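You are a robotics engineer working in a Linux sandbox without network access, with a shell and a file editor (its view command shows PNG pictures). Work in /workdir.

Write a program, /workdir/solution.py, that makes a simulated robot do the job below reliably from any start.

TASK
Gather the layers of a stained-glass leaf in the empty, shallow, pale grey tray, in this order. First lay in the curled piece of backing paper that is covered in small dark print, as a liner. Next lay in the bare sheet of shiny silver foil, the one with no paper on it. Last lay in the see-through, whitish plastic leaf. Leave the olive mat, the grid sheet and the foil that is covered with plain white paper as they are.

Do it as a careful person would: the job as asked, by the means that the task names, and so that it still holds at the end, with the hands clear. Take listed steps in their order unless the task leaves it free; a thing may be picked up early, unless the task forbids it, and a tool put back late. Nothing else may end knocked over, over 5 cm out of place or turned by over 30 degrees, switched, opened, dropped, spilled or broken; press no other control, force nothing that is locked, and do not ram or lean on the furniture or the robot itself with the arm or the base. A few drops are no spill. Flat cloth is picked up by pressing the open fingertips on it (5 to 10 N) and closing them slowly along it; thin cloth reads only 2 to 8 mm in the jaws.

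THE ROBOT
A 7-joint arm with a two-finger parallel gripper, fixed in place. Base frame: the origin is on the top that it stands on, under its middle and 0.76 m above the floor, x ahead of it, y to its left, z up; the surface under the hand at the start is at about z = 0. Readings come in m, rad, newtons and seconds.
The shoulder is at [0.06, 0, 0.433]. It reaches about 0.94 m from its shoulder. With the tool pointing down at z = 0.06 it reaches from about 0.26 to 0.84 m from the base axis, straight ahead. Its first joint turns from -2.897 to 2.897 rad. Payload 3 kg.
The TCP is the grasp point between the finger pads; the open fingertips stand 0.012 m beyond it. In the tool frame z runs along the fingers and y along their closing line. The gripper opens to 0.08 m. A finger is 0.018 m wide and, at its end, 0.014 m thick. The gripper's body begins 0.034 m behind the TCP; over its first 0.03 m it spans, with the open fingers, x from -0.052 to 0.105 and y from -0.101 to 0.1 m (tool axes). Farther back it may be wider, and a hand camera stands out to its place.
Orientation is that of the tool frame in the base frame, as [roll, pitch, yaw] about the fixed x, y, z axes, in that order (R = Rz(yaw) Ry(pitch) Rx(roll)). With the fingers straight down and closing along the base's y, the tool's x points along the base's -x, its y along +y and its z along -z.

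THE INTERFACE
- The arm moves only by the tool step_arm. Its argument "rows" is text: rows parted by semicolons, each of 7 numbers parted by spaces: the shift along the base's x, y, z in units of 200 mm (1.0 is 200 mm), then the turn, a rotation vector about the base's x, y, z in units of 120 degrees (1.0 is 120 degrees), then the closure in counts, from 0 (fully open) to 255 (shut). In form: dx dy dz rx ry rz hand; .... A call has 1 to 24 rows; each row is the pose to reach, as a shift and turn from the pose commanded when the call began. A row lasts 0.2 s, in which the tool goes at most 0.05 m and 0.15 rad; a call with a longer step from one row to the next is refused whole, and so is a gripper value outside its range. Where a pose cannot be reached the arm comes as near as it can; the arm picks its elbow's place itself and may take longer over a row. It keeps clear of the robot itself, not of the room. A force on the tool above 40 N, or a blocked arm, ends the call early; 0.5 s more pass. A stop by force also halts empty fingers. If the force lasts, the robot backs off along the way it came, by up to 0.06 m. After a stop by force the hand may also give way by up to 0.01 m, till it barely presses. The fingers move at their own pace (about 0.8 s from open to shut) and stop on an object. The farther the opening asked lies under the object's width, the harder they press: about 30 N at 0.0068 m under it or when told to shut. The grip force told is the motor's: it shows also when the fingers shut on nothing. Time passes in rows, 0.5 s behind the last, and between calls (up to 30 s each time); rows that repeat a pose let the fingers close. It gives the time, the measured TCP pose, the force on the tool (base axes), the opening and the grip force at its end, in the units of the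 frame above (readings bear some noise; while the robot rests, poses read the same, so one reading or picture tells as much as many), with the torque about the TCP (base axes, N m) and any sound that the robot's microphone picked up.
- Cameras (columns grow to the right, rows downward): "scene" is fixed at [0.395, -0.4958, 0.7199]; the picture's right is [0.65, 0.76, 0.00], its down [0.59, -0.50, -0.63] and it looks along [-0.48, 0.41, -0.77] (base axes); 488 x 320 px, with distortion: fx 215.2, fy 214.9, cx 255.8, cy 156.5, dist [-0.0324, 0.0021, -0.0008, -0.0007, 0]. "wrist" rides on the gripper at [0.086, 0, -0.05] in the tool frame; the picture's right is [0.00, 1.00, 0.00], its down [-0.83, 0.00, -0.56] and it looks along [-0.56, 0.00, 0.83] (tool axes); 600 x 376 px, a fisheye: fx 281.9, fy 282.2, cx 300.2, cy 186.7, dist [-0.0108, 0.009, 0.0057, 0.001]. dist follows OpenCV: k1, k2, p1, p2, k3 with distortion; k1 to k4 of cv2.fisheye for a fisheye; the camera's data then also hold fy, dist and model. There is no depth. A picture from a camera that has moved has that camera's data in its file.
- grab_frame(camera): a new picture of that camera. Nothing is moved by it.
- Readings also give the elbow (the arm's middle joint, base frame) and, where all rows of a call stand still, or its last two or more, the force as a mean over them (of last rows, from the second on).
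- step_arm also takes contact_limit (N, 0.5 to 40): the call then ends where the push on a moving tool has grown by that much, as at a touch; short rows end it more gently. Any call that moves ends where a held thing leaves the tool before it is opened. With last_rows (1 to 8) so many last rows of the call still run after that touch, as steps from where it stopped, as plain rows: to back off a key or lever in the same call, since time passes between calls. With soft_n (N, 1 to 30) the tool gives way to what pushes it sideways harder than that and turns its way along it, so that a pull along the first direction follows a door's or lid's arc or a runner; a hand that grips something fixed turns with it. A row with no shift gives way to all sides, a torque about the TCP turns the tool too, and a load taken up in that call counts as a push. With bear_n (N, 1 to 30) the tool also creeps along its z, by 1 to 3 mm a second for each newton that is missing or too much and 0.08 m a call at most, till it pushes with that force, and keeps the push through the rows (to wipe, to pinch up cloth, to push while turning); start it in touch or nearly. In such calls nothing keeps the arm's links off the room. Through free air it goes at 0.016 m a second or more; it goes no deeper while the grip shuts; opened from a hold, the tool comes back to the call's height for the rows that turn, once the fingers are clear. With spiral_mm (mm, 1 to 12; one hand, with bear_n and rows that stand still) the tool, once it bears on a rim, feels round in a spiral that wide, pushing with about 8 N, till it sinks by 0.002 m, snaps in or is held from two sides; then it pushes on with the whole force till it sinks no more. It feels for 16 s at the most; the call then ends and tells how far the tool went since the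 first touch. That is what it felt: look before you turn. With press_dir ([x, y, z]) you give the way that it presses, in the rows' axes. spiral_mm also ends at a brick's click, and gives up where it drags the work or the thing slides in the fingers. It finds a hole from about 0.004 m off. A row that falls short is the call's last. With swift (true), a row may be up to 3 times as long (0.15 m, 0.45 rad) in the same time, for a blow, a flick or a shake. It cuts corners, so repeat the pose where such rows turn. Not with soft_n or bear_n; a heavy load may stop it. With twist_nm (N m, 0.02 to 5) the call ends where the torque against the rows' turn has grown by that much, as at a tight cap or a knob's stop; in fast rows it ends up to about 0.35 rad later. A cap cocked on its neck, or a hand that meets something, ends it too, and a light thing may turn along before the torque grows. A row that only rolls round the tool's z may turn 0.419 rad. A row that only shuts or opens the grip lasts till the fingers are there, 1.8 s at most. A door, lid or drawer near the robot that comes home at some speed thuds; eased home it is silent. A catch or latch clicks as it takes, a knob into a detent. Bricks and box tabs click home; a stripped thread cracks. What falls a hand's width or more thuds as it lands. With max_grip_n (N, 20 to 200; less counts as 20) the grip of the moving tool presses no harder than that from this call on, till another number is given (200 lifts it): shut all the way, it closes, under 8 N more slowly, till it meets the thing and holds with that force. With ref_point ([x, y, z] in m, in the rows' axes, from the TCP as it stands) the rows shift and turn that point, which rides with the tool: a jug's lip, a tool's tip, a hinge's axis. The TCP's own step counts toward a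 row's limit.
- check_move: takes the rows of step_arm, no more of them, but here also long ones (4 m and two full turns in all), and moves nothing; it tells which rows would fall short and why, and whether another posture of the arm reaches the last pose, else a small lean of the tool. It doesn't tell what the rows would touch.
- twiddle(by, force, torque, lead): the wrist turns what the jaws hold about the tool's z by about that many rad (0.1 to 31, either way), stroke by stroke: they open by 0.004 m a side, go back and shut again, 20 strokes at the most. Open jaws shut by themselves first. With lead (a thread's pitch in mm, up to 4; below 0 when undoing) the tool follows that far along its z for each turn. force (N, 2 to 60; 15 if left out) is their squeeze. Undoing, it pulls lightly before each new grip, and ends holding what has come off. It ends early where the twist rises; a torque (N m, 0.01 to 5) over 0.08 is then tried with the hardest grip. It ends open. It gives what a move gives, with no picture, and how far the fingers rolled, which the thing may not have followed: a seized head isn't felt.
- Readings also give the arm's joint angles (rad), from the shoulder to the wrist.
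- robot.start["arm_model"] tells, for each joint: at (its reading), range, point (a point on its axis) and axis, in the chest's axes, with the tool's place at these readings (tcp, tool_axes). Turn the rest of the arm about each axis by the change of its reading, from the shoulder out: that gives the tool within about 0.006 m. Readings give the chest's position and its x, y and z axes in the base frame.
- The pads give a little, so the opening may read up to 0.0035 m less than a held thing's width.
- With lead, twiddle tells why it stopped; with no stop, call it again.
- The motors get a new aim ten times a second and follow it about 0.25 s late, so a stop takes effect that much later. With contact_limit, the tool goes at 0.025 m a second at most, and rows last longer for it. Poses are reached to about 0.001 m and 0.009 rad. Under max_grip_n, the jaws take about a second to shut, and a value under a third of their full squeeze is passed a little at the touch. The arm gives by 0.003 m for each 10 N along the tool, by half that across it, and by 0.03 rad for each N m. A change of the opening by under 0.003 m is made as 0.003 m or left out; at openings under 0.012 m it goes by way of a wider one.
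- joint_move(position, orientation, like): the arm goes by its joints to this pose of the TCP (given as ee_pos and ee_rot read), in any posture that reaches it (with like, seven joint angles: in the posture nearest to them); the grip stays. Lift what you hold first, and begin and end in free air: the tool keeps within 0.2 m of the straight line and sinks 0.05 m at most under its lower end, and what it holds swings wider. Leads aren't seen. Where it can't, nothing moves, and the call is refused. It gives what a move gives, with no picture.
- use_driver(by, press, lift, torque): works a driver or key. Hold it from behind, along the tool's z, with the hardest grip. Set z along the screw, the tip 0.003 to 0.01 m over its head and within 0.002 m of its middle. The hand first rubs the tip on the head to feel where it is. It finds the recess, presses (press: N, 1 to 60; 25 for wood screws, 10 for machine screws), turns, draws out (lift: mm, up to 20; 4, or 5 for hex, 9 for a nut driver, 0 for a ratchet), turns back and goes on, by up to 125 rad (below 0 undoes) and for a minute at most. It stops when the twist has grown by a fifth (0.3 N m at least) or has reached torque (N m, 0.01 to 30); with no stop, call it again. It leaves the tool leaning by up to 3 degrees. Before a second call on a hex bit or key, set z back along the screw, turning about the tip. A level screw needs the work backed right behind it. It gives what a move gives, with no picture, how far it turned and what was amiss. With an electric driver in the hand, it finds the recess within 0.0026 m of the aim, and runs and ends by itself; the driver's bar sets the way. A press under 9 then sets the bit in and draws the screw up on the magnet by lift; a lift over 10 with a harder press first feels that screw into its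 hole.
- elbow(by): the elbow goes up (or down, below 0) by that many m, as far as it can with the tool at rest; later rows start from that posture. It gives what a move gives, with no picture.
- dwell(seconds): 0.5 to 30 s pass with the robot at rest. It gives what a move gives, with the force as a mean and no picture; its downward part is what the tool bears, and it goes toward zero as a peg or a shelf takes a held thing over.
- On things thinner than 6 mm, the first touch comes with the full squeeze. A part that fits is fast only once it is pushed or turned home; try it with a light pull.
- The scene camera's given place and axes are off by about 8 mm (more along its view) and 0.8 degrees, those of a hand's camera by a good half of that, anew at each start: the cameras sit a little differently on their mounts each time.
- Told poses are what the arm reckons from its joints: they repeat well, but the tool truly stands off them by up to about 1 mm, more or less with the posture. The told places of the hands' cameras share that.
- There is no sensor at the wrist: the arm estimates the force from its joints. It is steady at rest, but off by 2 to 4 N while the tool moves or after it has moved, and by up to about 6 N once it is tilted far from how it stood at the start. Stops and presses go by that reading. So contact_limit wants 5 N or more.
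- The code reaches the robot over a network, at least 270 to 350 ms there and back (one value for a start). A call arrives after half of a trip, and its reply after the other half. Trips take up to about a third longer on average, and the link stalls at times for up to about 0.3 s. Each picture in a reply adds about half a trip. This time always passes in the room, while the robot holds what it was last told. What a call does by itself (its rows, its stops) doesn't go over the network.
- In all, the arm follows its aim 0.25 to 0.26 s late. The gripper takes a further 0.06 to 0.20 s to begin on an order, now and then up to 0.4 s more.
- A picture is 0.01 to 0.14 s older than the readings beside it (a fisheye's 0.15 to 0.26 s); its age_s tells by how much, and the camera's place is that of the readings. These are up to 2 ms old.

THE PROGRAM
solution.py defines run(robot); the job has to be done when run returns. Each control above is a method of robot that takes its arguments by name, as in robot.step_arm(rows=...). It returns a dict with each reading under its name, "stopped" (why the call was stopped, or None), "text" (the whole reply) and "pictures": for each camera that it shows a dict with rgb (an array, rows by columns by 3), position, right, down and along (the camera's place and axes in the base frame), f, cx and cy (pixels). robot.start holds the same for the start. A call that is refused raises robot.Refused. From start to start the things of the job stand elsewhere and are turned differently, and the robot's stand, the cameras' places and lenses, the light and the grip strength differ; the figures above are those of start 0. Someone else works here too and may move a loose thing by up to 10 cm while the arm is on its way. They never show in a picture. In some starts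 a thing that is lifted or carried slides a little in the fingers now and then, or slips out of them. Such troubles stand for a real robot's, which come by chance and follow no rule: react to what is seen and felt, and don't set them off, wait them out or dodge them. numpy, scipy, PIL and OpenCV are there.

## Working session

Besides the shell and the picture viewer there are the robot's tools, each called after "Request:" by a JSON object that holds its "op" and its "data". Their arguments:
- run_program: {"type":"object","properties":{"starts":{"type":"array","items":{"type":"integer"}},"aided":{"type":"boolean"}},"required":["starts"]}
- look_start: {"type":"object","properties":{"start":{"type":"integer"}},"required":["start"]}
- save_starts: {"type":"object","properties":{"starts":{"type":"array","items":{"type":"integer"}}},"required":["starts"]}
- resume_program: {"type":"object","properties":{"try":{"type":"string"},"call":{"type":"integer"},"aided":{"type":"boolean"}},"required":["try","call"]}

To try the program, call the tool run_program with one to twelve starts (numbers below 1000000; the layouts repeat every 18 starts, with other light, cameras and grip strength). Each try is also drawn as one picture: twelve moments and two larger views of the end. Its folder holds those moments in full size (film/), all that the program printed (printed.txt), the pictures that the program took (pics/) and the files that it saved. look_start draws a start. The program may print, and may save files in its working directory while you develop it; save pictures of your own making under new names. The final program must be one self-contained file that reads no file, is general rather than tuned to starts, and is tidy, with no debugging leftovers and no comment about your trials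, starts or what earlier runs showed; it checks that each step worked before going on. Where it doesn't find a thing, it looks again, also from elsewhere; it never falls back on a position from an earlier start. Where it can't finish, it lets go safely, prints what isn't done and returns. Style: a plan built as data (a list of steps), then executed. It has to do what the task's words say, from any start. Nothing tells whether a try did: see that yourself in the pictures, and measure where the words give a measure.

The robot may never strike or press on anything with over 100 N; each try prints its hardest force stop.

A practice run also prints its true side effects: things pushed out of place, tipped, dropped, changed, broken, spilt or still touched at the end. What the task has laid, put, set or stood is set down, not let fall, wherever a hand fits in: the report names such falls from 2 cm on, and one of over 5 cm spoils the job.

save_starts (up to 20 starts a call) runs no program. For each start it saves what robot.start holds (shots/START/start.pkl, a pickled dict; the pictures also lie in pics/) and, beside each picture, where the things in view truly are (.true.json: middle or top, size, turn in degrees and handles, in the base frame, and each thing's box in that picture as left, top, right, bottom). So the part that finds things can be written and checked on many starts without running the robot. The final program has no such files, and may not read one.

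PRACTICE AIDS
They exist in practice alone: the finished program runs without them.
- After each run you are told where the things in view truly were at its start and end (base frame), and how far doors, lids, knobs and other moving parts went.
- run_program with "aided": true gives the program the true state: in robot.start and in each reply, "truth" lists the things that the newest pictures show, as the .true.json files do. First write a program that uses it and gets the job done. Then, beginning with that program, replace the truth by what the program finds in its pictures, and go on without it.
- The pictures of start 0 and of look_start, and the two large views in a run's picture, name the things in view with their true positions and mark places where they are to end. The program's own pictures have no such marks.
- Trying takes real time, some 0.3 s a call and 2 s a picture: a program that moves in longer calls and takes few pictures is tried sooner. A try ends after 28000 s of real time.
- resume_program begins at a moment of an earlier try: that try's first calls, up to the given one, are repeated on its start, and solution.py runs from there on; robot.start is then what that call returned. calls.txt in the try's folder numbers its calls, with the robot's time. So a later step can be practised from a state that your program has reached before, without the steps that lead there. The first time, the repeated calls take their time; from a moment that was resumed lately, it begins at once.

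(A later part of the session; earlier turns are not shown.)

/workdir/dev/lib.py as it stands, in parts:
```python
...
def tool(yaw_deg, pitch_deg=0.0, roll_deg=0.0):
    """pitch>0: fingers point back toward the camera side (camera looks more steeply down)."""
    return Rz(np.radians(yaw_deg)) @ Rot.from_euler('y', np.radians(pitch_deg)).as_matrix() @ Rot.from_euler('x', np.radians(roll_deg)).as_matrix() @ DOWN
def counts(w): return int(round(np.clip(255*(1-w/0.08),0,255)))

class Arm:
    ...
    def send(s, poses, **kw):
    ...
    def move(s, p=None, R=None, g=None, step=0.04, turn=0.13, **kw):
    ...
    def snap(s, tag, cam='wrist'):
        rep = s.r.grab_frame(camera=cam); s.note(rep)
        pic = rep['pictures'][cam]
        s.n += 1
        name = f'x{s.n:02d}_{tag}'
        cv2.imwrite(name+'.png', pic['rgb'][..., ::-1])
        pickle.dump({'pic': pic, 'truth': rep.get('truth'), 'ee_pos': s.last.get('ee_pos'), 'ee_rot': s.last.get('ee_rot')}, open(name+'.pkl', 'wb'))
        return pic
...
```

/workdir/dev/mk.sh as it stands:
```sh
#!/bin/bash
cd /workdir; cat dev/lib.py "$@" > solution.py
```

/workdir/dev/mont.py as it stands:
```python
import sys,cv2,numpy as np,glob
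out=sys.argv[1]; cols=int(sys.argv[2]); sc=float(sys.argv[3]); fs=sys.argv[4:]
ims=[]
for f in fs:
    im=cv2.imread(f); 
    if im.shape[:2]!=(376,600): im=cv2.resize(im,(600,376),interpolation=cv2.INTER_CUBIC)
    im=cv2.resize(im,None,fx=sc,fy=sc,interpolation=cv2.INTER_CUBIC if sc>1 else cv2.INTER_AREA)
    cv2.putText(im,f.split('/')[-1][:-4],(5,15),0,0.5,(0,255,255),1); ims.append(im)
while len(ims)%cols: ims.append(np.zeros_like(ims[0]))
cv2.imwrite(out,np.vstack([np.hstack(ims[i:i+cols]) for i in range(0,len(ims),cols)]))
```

Request:
{"op": "run_program", "data": {"starts": [7], "aided": true}}

```text
start 7: the program ran to its end; ended at 79 s after 49 calls; force stops 1, the hardest at 40 N; side effects: none; picture: runs/004_start7/film.png
truly, at the start (base frame, m): printed backing paper middle [0.298, 0.165, 0.004], its own corners [[0.289, 0.118, 0.01], [0.357, 0.119, 0.001], [0.356, 0.213, 0.0], [0.287, 0.212, 0.01]], 77% lying open; marker tray middle [0.205, 0.537, 0.011], turned 1.0 degrees; flat foil piece middle [0.58, 0.1, 0.0], its own corners [[0.514, 0.045, 0.0], [0.653, 0.055, 0.0], [0.646, 0.155, 0.0], [0.507, 0.145, 0.0]], 100% lying open; uncolored acetate leaf middle [0.135, 0.402, 0.0], its own corners [[0.101, 0.393, 0.0], [0.145, 0.367, 0.0], [0.164, 0.41, 0.0], [0.127, 0.436, 0.0]], 100% lying open; marker middle [0.384, 0.274, 0.008], turned 5.0 degrees; brush tip cap middle [0.41, 0.263, 0.008], turned 176.0 degrees; marker middle [0.413, 0.308, 0.008], turned 176.0 degrees; fine tip cap middle [0.397, 0.35, 0.008], turned 28.0 degrees; brush tip cap middle [0.377, 0.229, 0.008], turned -23.0 degrees; marker middle [0.449, 0.31, 0.007], turned 9.0 degrees; brush tip cap middle [0.457, 0.265, 0.007], turned 9.0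 degrees; marker middle [0.475, 0.261, 0.007], turned -176.0 degrees; fine tip cap middle [0.47, 0.338, 0.007], turned -176.0 degrees; fine tip cap middle [0.419, 0.385, 0.007], turned 176.0 degrees; fine tip cap middle [0.437, 0.386, 0.007], turned 9.0 degrees; brush tip cap middle [0.478, 0.216, 0.007], turned -176.0 degrees
truly, at the end (base frame, m): printed backing paper middle [0.29, 0.162, 0.004], its own corners [[0.277, 0.116, 0.01], [0.346, 0.112, 0.001], [0.352, 0.205, 0.001], [0.284, 0.21, 0.01]], 77% lying open; marker tray middle [0.205, 0.537, 0.011], turned 1.0 degrees; flat foil piece middle [0.579, 0.085, 0.004], its own corners [[0.522, 0.041, 0.018], [0.649, 0.048, 0.003], [0.636, 0.136, 0.012], [0.511, 0.12, 0.005]], 87% lying open; uncolored acetate leaf middle [0.135, 0.402, 0.0], its own corners [[0.101, 0.393, 0.0], [0.145, 0.367, 0.0], [0.164, 0.41, 0.0], [0.127, 0.436, 0.0]], 100% lying open; bone folder middle [0.263, 0.39, 0.003], turned 8.0 degrees; pen pot middle [0.05, 0.585, 0.049], turned 0.0 degrees; pencil middle [-0.07, 0.4, 0.004], turned 80.0 degrees; white backing paper middle [0.19, 0.198, 0.003], its own corners [[0.127, 0.138, 0.001], [0.219, 0.182, 0.018], [0.256, 0.257, 0.007], [0.109, 0.226, 0.001]], 95% lying open; grid paper sheet middle [0.196, 0.202, 0.0], its own corners [[-0.023, 0.066, 0.0], [0.409, 0.059, 0.0], [0.414, 0.338, 0.0], [-0.018, 0.345, 0.0]], 100% lying open; crinkled foil piece middle [0.184, 0.187, 0.002], its own corners [[0.128, 0.127, 0.0], [0.241, 0.152, 0.004], [0.238, 0.246, 0.004], [0.114, 0.22, 0.001]], 100% lying open; glue bottle middle [-0.05, 0.6, 0.088], turned 0.0 degrees; silicone mat middle [0.23, 0.168, 0.001], its own corners [[0.179, 0.076, 0.001], [0.323, 0.117, 0.001], [0.281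, 0.261, 0.001], [0.138, 0.219, 0.001]], 100% lying open; fine tip cap middle [0.397, 0.349, 0.008], turned 92.0 degrees; marker middle [0.383, 0.273, 0.008], turned 132.0 degrees; eraser middle [-0.12, 0.285, 0.006], turned 15.0 degrees; fine tip cap middle [0.42, 0.383, 0.007], turned 175.0 degrees
_z': 0.018, 'own_corners': [[0.523, 0.057, 0.018], [0.65, 0.067, 0.003], [0.635, 0.155, 0.012], [0.509, 0.136, 0.005]], 'lies_open': 0.88}
    silicone mat {'centre': [0.23, 0.168, 0.001], 'top_z': 0.001, 'own_corners': [[0.179, 0.076, 0.001], [0.323, 0.117, 0.001], [0.281, 0.261, 0.001], [0.138, 0.219, 0.001]], 'lies_open': 1.0}
    grid paper sheet {'centre': [0.196, 0.202, 0.0], 'top_z': 0.0, 'own_corners': [[-0.023, 0.066, 0.0], [0.409, 0.059, 0.0], [0.414, 0.338, 0.0], [-0.018, 0.345, 0.0]], 'lies_open': 1.0}
    flat foil piece {'centre': [0.579, 0.085, 0.004], 'top_z': 0.018, 'own_corners': [[0.522, 0.041, 0.018], [0.649, 0.048, 0.003], [0.636, 0.136, 0.012], [0.511, 0.12, 0.005]], 'lies_open': 0.87}
above t 59.2 pos [0.1337, 0.4019, 0.0178] cmd [0.135 0.402 0.02 ] rot [-3.14, -0.003, -1.574] F [1.4, 1.0, 0.4] w 0.0401 0.1 stop None
touch t 60.9 pos [0.1338, 0.4019, 0.0135] cmd [0.1338 0.4019 0.0135] rot [-3.14, -0.002, -1.574] F [0.7, 0.8, 0.8] w 0.0401 0.1 stop stopped in row 4: the force on the tool changed by as much as was asked; the commanded pose now lies on the row's line, as far along as the tool got
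bear t 63.0 pos [0.1338, 0.4024, 0.0135] cmd [0.1338 0.4024 0.0135] rot [3.142, -0.002, -1.572] F [0.4, -2.1, 8.4] w 0.0401 0.1 stop None
closed t 67.8 pos [0.1336, 0.4022, 0.0135] cmd [0.1336 0.4022 0.0135] rot [3.142, 0.0, -1.572] F [-0.7, 0.4, 7.0] w 0.0 17.7 stop None
    uncolored acetate leaf {'centre': [0.135, 0.403, 0.0], 'top_z': 0.0, 'own_corners': [[0.101, 0.394, 0.0], [0.145, 0.368, 0.0], [0.164, 0.411, 0.0], [0.127, 0.437, 0.0]], 'lies_open': 1.0}
lifted t 71.8 pos [0.1344, 0.401, 0.0814] cmd [0.1336 0.4022 0.0835] rot [3.142, -0.002, -1.572] F [-0.3, -0.6, 0.8] w 0.0 17.2 stop None
    uncolored acetate leaf {'centre': [0.135, 0.402, 0.0], 'top_z': 0.0, 'own_corners': [[0.101, 0.393, 0.0], [0.145, 0.367, 0.0], [0.164, 0.41, 0.0], [0.127, 0.436, 0.0]], 'lies_open': 1.0}
    silicone mat {'centre': [0.23, 0.168, 0.001], 'top_z': 0.001, 'own_corners': [[0.179, 0.076, 0.001], [0.323, 0.117, 0.001], [0.281, 0.261, 0.001], [0.138, 0.219, 0.001]], 'lies_open': 1.0}
    grid paper sheet {'centre': [0.196, 0.202, 0.0], 'top_z': 0.0, 'own_corners': [[-0.023, 0.066, 0.0], [0.409, 0.059, 0.0], [0.414, 0.338, 0.0], [-0.018, 0.345, 0.0]], 'lies_open': 1.0}
    uncolored acetate leaf {'centre': [0.135, 0.402, 0.0], 'top_z': 0.0, 'own_corners': [[0.101, 0.393, 0.0], [0.145, 0.367, 0.0], [0.164, 0.41, 0.0], [0.127, 0.436, 0.0]], 'lies_open': 1.0}
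```

```bash
cd /workdir; cut -c1-230 runs/004_start7/printed.txt | grep -v "mat \|grid" | head -32;  python3 dev/mont.py pics/m.png 4 0.75 runs/004_start7/x*.png
```

```text
above t 5.3 pos [0.3246, 0.1656, 0.0204] cmd [0.325 0.165 0.02 ] rot [-3.141, -0.002, -3.141] F [-0.1, 1.3, -0.3] w 0.0401 0.1 stop None
touch t 7.1 pos [0.3253, 0.1657, 0.0143] cmd [0.3253 0.1657 0.0143] rot [-3.14, 0.0, -3.141] F [0.7, 1.6, 1.6] w 0.0401 0.1 stop stopped in row 5: the force on the tool changed by as much as was asked; the commanded pose now lies 
bear t 9.2 pos [0.3248, 0.1648, 0.0152] cmd [0.3248 0.1648 0.0152] rot [-3.137, 0.0, 3.142] F [0.3, 1.1, 3.3] w 0.0401 0.1 stop None
closed t 14.3 pos [0.3252, 0.1654, 0.0136] cmd [0.3252 0.1654 0.0136] rot [3.141, -0.006, 3.142] F [-0.8, 0.3, 1.1] w 0.0 17.2 stop stopped in row 15: the force on the tool passed its limit at 40 N (the readings are from after the
    printed backing paper {'centre': [0.29, 0.162, 0.004], 'top_z': 0.013, 'own_corners': [[0.277, 0.116, 0.013], [0.346, 0.112, 0.001], [0.352, 0.205, 0.001], [0.283, 0.21, 0.011]], 'lies_open': 0.77}
lifted t 18.3 pos [0.3246, 0.1647, 0.0838] cmd [0.3252 0.1654 0.0836] rot [3.139, -0.004, 3.142] F [-0.8, -1.0, -0.6] w 0.0 16.7 stop None
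    printed backing paper {'centre': [0.29, 0.162, 0.004], 'top_z': 0.011, 'own_corners': [[0.277, 0.116, 0.01], [0.346, 0.112, 0.001], [0.352, 0.205, 0.001], [0.284, 0.21, 0.01]], 'lies_open': 0.77}
    printed backing paper {'centre': [0.29, 0.162, 0.004], 'top_z': 0.011, 'own_corners': [[0.277, 0.116, 0.01], [0.346, 0.112, 0.001], [0.352, 0.205, 0.001], [0.284, 0.21, 0.01]], 'lies_open': 0.77}
above t 30.6 pos [0.5796, 0.0997, 0.0197] cmd [0.58 0.1  0.02] rot [-3.142, -0.002, -3.14] F [-0.7, 1.5, 0.7] w 0.0401 0.1 stop None
touch t 32.6 pos [0.5807, 0.0998, 0.0133] cmd [0.5807 0.0998 0.0133] rot [-3.142, 0.0, -3.14] F [-0.7, 1.9, 1.3] w 0.0401 0.1 stop stopped in row 5: the force on the tool changed by as much as was asked; the commanded pose now lie
bear t 34.6 pos [0.5812, 0.0999, 0.0131] cmd [0.5812 0.0999 0.0131] rot [3.141, 0.002, -3.14] F [-1.5, 0.9, 7.4] w 0.0401 0.0 stop None
closed t 41.8 pos [0.5813, 0.1002, 0.0132] cmd [0.5813 0.1002 0.0132] rot [3.14, 0.005, -3.142] F [-0.2, 0.6, 7.4] w 0.0 17.6 stop None
    flat foil piece {'centre': [0.581, 0.103, 0.005], 'top_z': 0.024, 'own_corners': [[0.527, 0.059, 0.024], [0.65, 0.068, 0.011], [0.635, 0.155, 0.015], [0.511, 0.135, 0.005]], 'lies_open': 0.81}
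lifted t 45.7 pos [0.5801, 0.0999, 0.0811] cmd [0.5813 0.1002 0.0832] rot [3.14, 0.005, -3.142] F [-0.8, 1.1, -0.1] w 0.0 17.2 stop None
    flat foil piece {'centre': [0.579, 0.103, 0.004], 'top_z': 0.018, 'own_corners': [[0.523, 0.057, 0.018], [0.65, 0.067, 0.003], [0.635, 0.155, 0.012], [0.509, 0.136, 0.005]], 'lies_open': 0.88}
    flat foil piece {'centre': [0.579, 0.085, 0.004], 'top_z': 0.018, 'own_corners': [[0.522, 0.041, 0.018], [0.649, 0.048, 0.003], [0.636, 0.136, 0.012], [0.511, 0.12, 0.005]], 'lies_open': 0.87}
above t 59.2 pos [0.1337, 0.4019, 0.0178] cmd [0.135 0.402 0.02 ] rot [-3.14, -0.003, -1.574] F [1.4, 1.0, 0.4] w 0.0401 0.1 stop None
touch t 60.9 pos [0.1338, 0.4019, 0.0135] cmd [0.1338 0.4019 0.0135] rot [-3.14, -0.002, -1.574] F [0.7, 0.8, 0.8] w 0.0401 0.1 stop stopped in row 4: the force on the tool changed by as much as was asked; the commanded pose now l
bear t 63.0 pos [0.1338, 0.4024, 0.0135] cmd [0.1338 0.4024 0.0135] rot [3.142, -0.002, -1.572] F [0.4, -2.1, 8.4] w 0.0401 0.1 stop None
closed t 67.8 pos [0.1336, 0.4022, 0.0135] cmd [0.1336 0.4022 0.0135] rot [3.142, 0.0, -1.572] F [-0.7, 0.4, 7.0] w 0.0 17.7 stop None
    uncolored acetate leaf {'centre': [0.135, 0.403, 0.0], 'top_z': 0.0, 'own_corners': [[0.101, 0.394, 0.0], [0.145, 0.368, 0.0], [0.164, 0.411, 0.0], [0.127, 0.437, 0.0]], 'lies_open': 1.0}
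lifted t 71.8 pos [0.1344, 0.401, 0.0814] cmd [0.1336 0.4022 0.0835] rot [3.142, -0.002, -1.572] F [-0.3, -0.6, 0.8] w 0.0 17.2 stop None
    uncolored acetate leaf {'centre': [0.135, 0.402, 0.0], 'top_z': 0.0, 'own_corners': [[0.101, 0.393, 0.0], [0.145, 0.367, 0.0], [0.164, 0.41, 0.0], [0.127, 0.436, 0.0]], 'lies_open': 1.0}
    uncolored acetate leaf {'centre': [0.135, 0.402, 0.0], 'top_z': 0.0, 'own_corners': [[0.101, 0.393, 0.0], [0.145, 0.367, 0.0], [0.164, 0.41, 0.0], [0.127, 0.436, 0.0]], 'lies_open': 1.0}
```

View /workdir/pics/m.png

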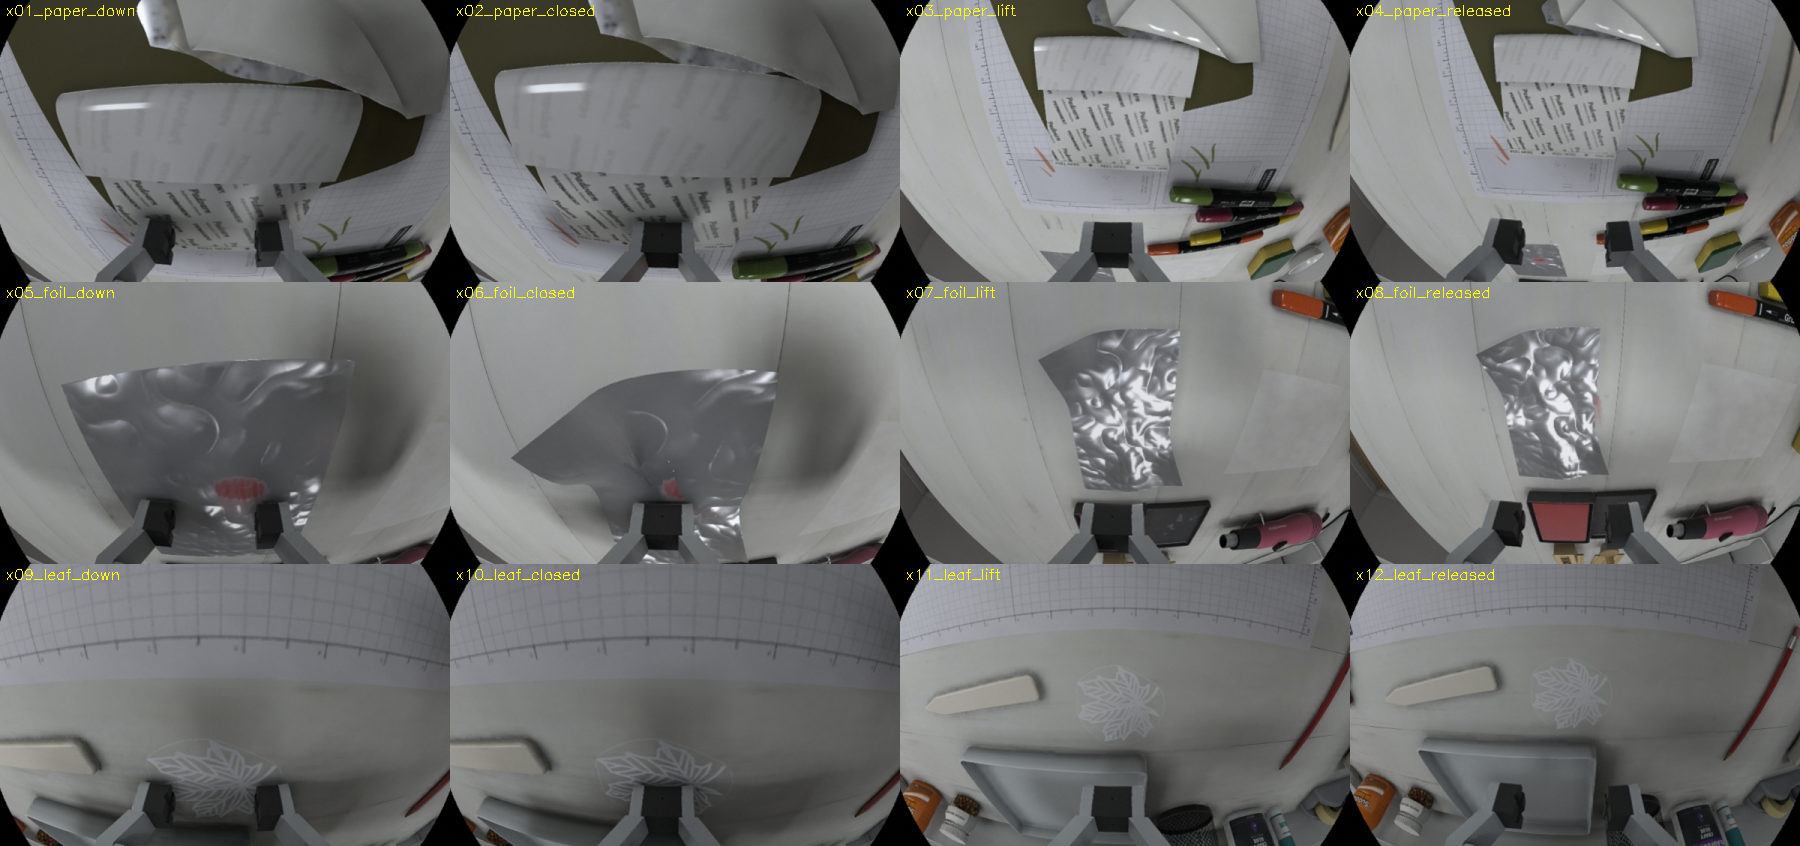

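```bash
cd /workdir; cat >> dev/lib.py <<'EOF'

STARTS = {0:(-0.1004,0.5205),1:(-0.0952,0.4974),2:(0.1371,0.3925),3:(0.1588,0.5306),4:(0.3351,0.3506),5:(0.0254,0.5507),6:(0.3103,0.3194),7:(0.3865,0.2931),8:(0.1122,0.5327),9:(0.399,0.2758),10:(0.5679,0.3588),11:(0.0798,0.5001),12:(-0.1882,0.4951),13:(0.372,0.3657),14:(0.3419,0.3642),15:(-0.012,0.4499),16:(0.4849,0.268),17:(0.3184,0.3075)}
def which(robot):
    p = robot.start['ee_pos']
    return min(STARTS, key=lambda k: np.hypot(STARTS[k][0]-p[0], STARTS[k][1]-p[1]))
def brief(a, key):
    for n, t in a.truth.items():
        if key in n: return f"c{t['centre']} top {t.get('top_z')} open {t.get('lies_open')} z{[c[2] for c in t.get('own_corners',[])]}"
def line(a, tag, key=None):
    r = a.last
    print(f"{tag:10s} t{r['clock']:.0f} p{r['ee_pos']} F{r['wrist_force']} w{r['gripper_width']} g{r['gripper_force']}", (r['stopped'] or '')[:50], brief(a, key) if key else '')
def press(a, xy, R, w, force, z0=0.02):
    a.move([xy[0], xy[1], z0+0.03], R, counts(w))
    a.move([xy[0], xy[1], z0], R)
    a.send([([xy[0], xy[1], z0-0.002*k], a.R, a.g) for k in range(1, 9)], contact_limit=5); line(a,'touch')
    zt = a.p[2]
    a.move(a.p-[0,0,force*0.0003]); line(a,'press')
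    return zt
def close(a, ws, key, tag, per=0.004):
    for w in ws:
        n = int(np.ceil(abs(counts(w)-a.g)/255*0.08/per))
        gs = np.linspace(a.g, counts(w), n+1)[1:]
        a.send([(a.p, a.R, g) for g in gs]+[(a.p, a.R, gs[-1])])
        a.snap(f'{tag}_{int(w*1000)}'); line(a, f'{tag}_{int(w*1000)}', key)
def lift(a, key, tag):
    a.move(a.p+[0,0,0.015], step=0.005); a.move(a.p+[0,0,0.045], step=0.02); a.snap(tag+'_lift'); line(a, 'lift', key)
EOF
cat > dev/e3.py <<'EOF'
def run(robot):
    a = Arm(robot); k = which(robot)
    if k in (7, 9):
        a.move([0.58,0.1,0.12], tool(4))
        if k == 7:
            press(a, (0.58,0.1), tool(4), 0.066, 8); close(a, [0.05,0.03,0.015,0], 'flat foil', 'foil')
        else:
            a.move([0.58,0.1,0.12], tool(94))
            press(a, (0.56,0.1), tool(94), 0.066, 8); close(a, [0.05,0.03,0.015,0], 'flat foil', 'foil')
        lift(a, 'flat foil', 'foil')
    if k in (2, 15):
        a.move([0.135,0.402,0.15], tool(90))
        if k == 2:
            press(a, (0.135,0.402), tool(90), 0.046, 22); close(a, [0.035,0.025,0.012,0], 'acetate', 'leaf')
        else:
            press(a, (0.120,0.402), tool(90), 0.060, 14); close(a, [0.045,0.03,0.015,0], 'acetate', 'leaf')
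        lift(a, 'acetate', 'leaf')
    if k in (6, 10):
        a.move([0.33,0.17,0.15], tool(45)); a.move([0.28,0.165,0.10], tool(90))
        if k == 6:
            a.move([0.275,0.145,0.05], g=counts(0.055)); a.move([0.275,0.145,0.017], step=0.01); close(a, [0.035,0.022,0.01,0], 'printed', 'paper')
        else:
            press(a, (0.290,0.145), tool(90), 0.08, 4); close(a, [0.06,0.04,0.02,0], 'printed', 'paper')
        lift(a, 'printed', 'paper')
    a.snap('scene', 'scene')
EOF
dev/mk.sh dev/e3.py
```

```text
(no output)
```

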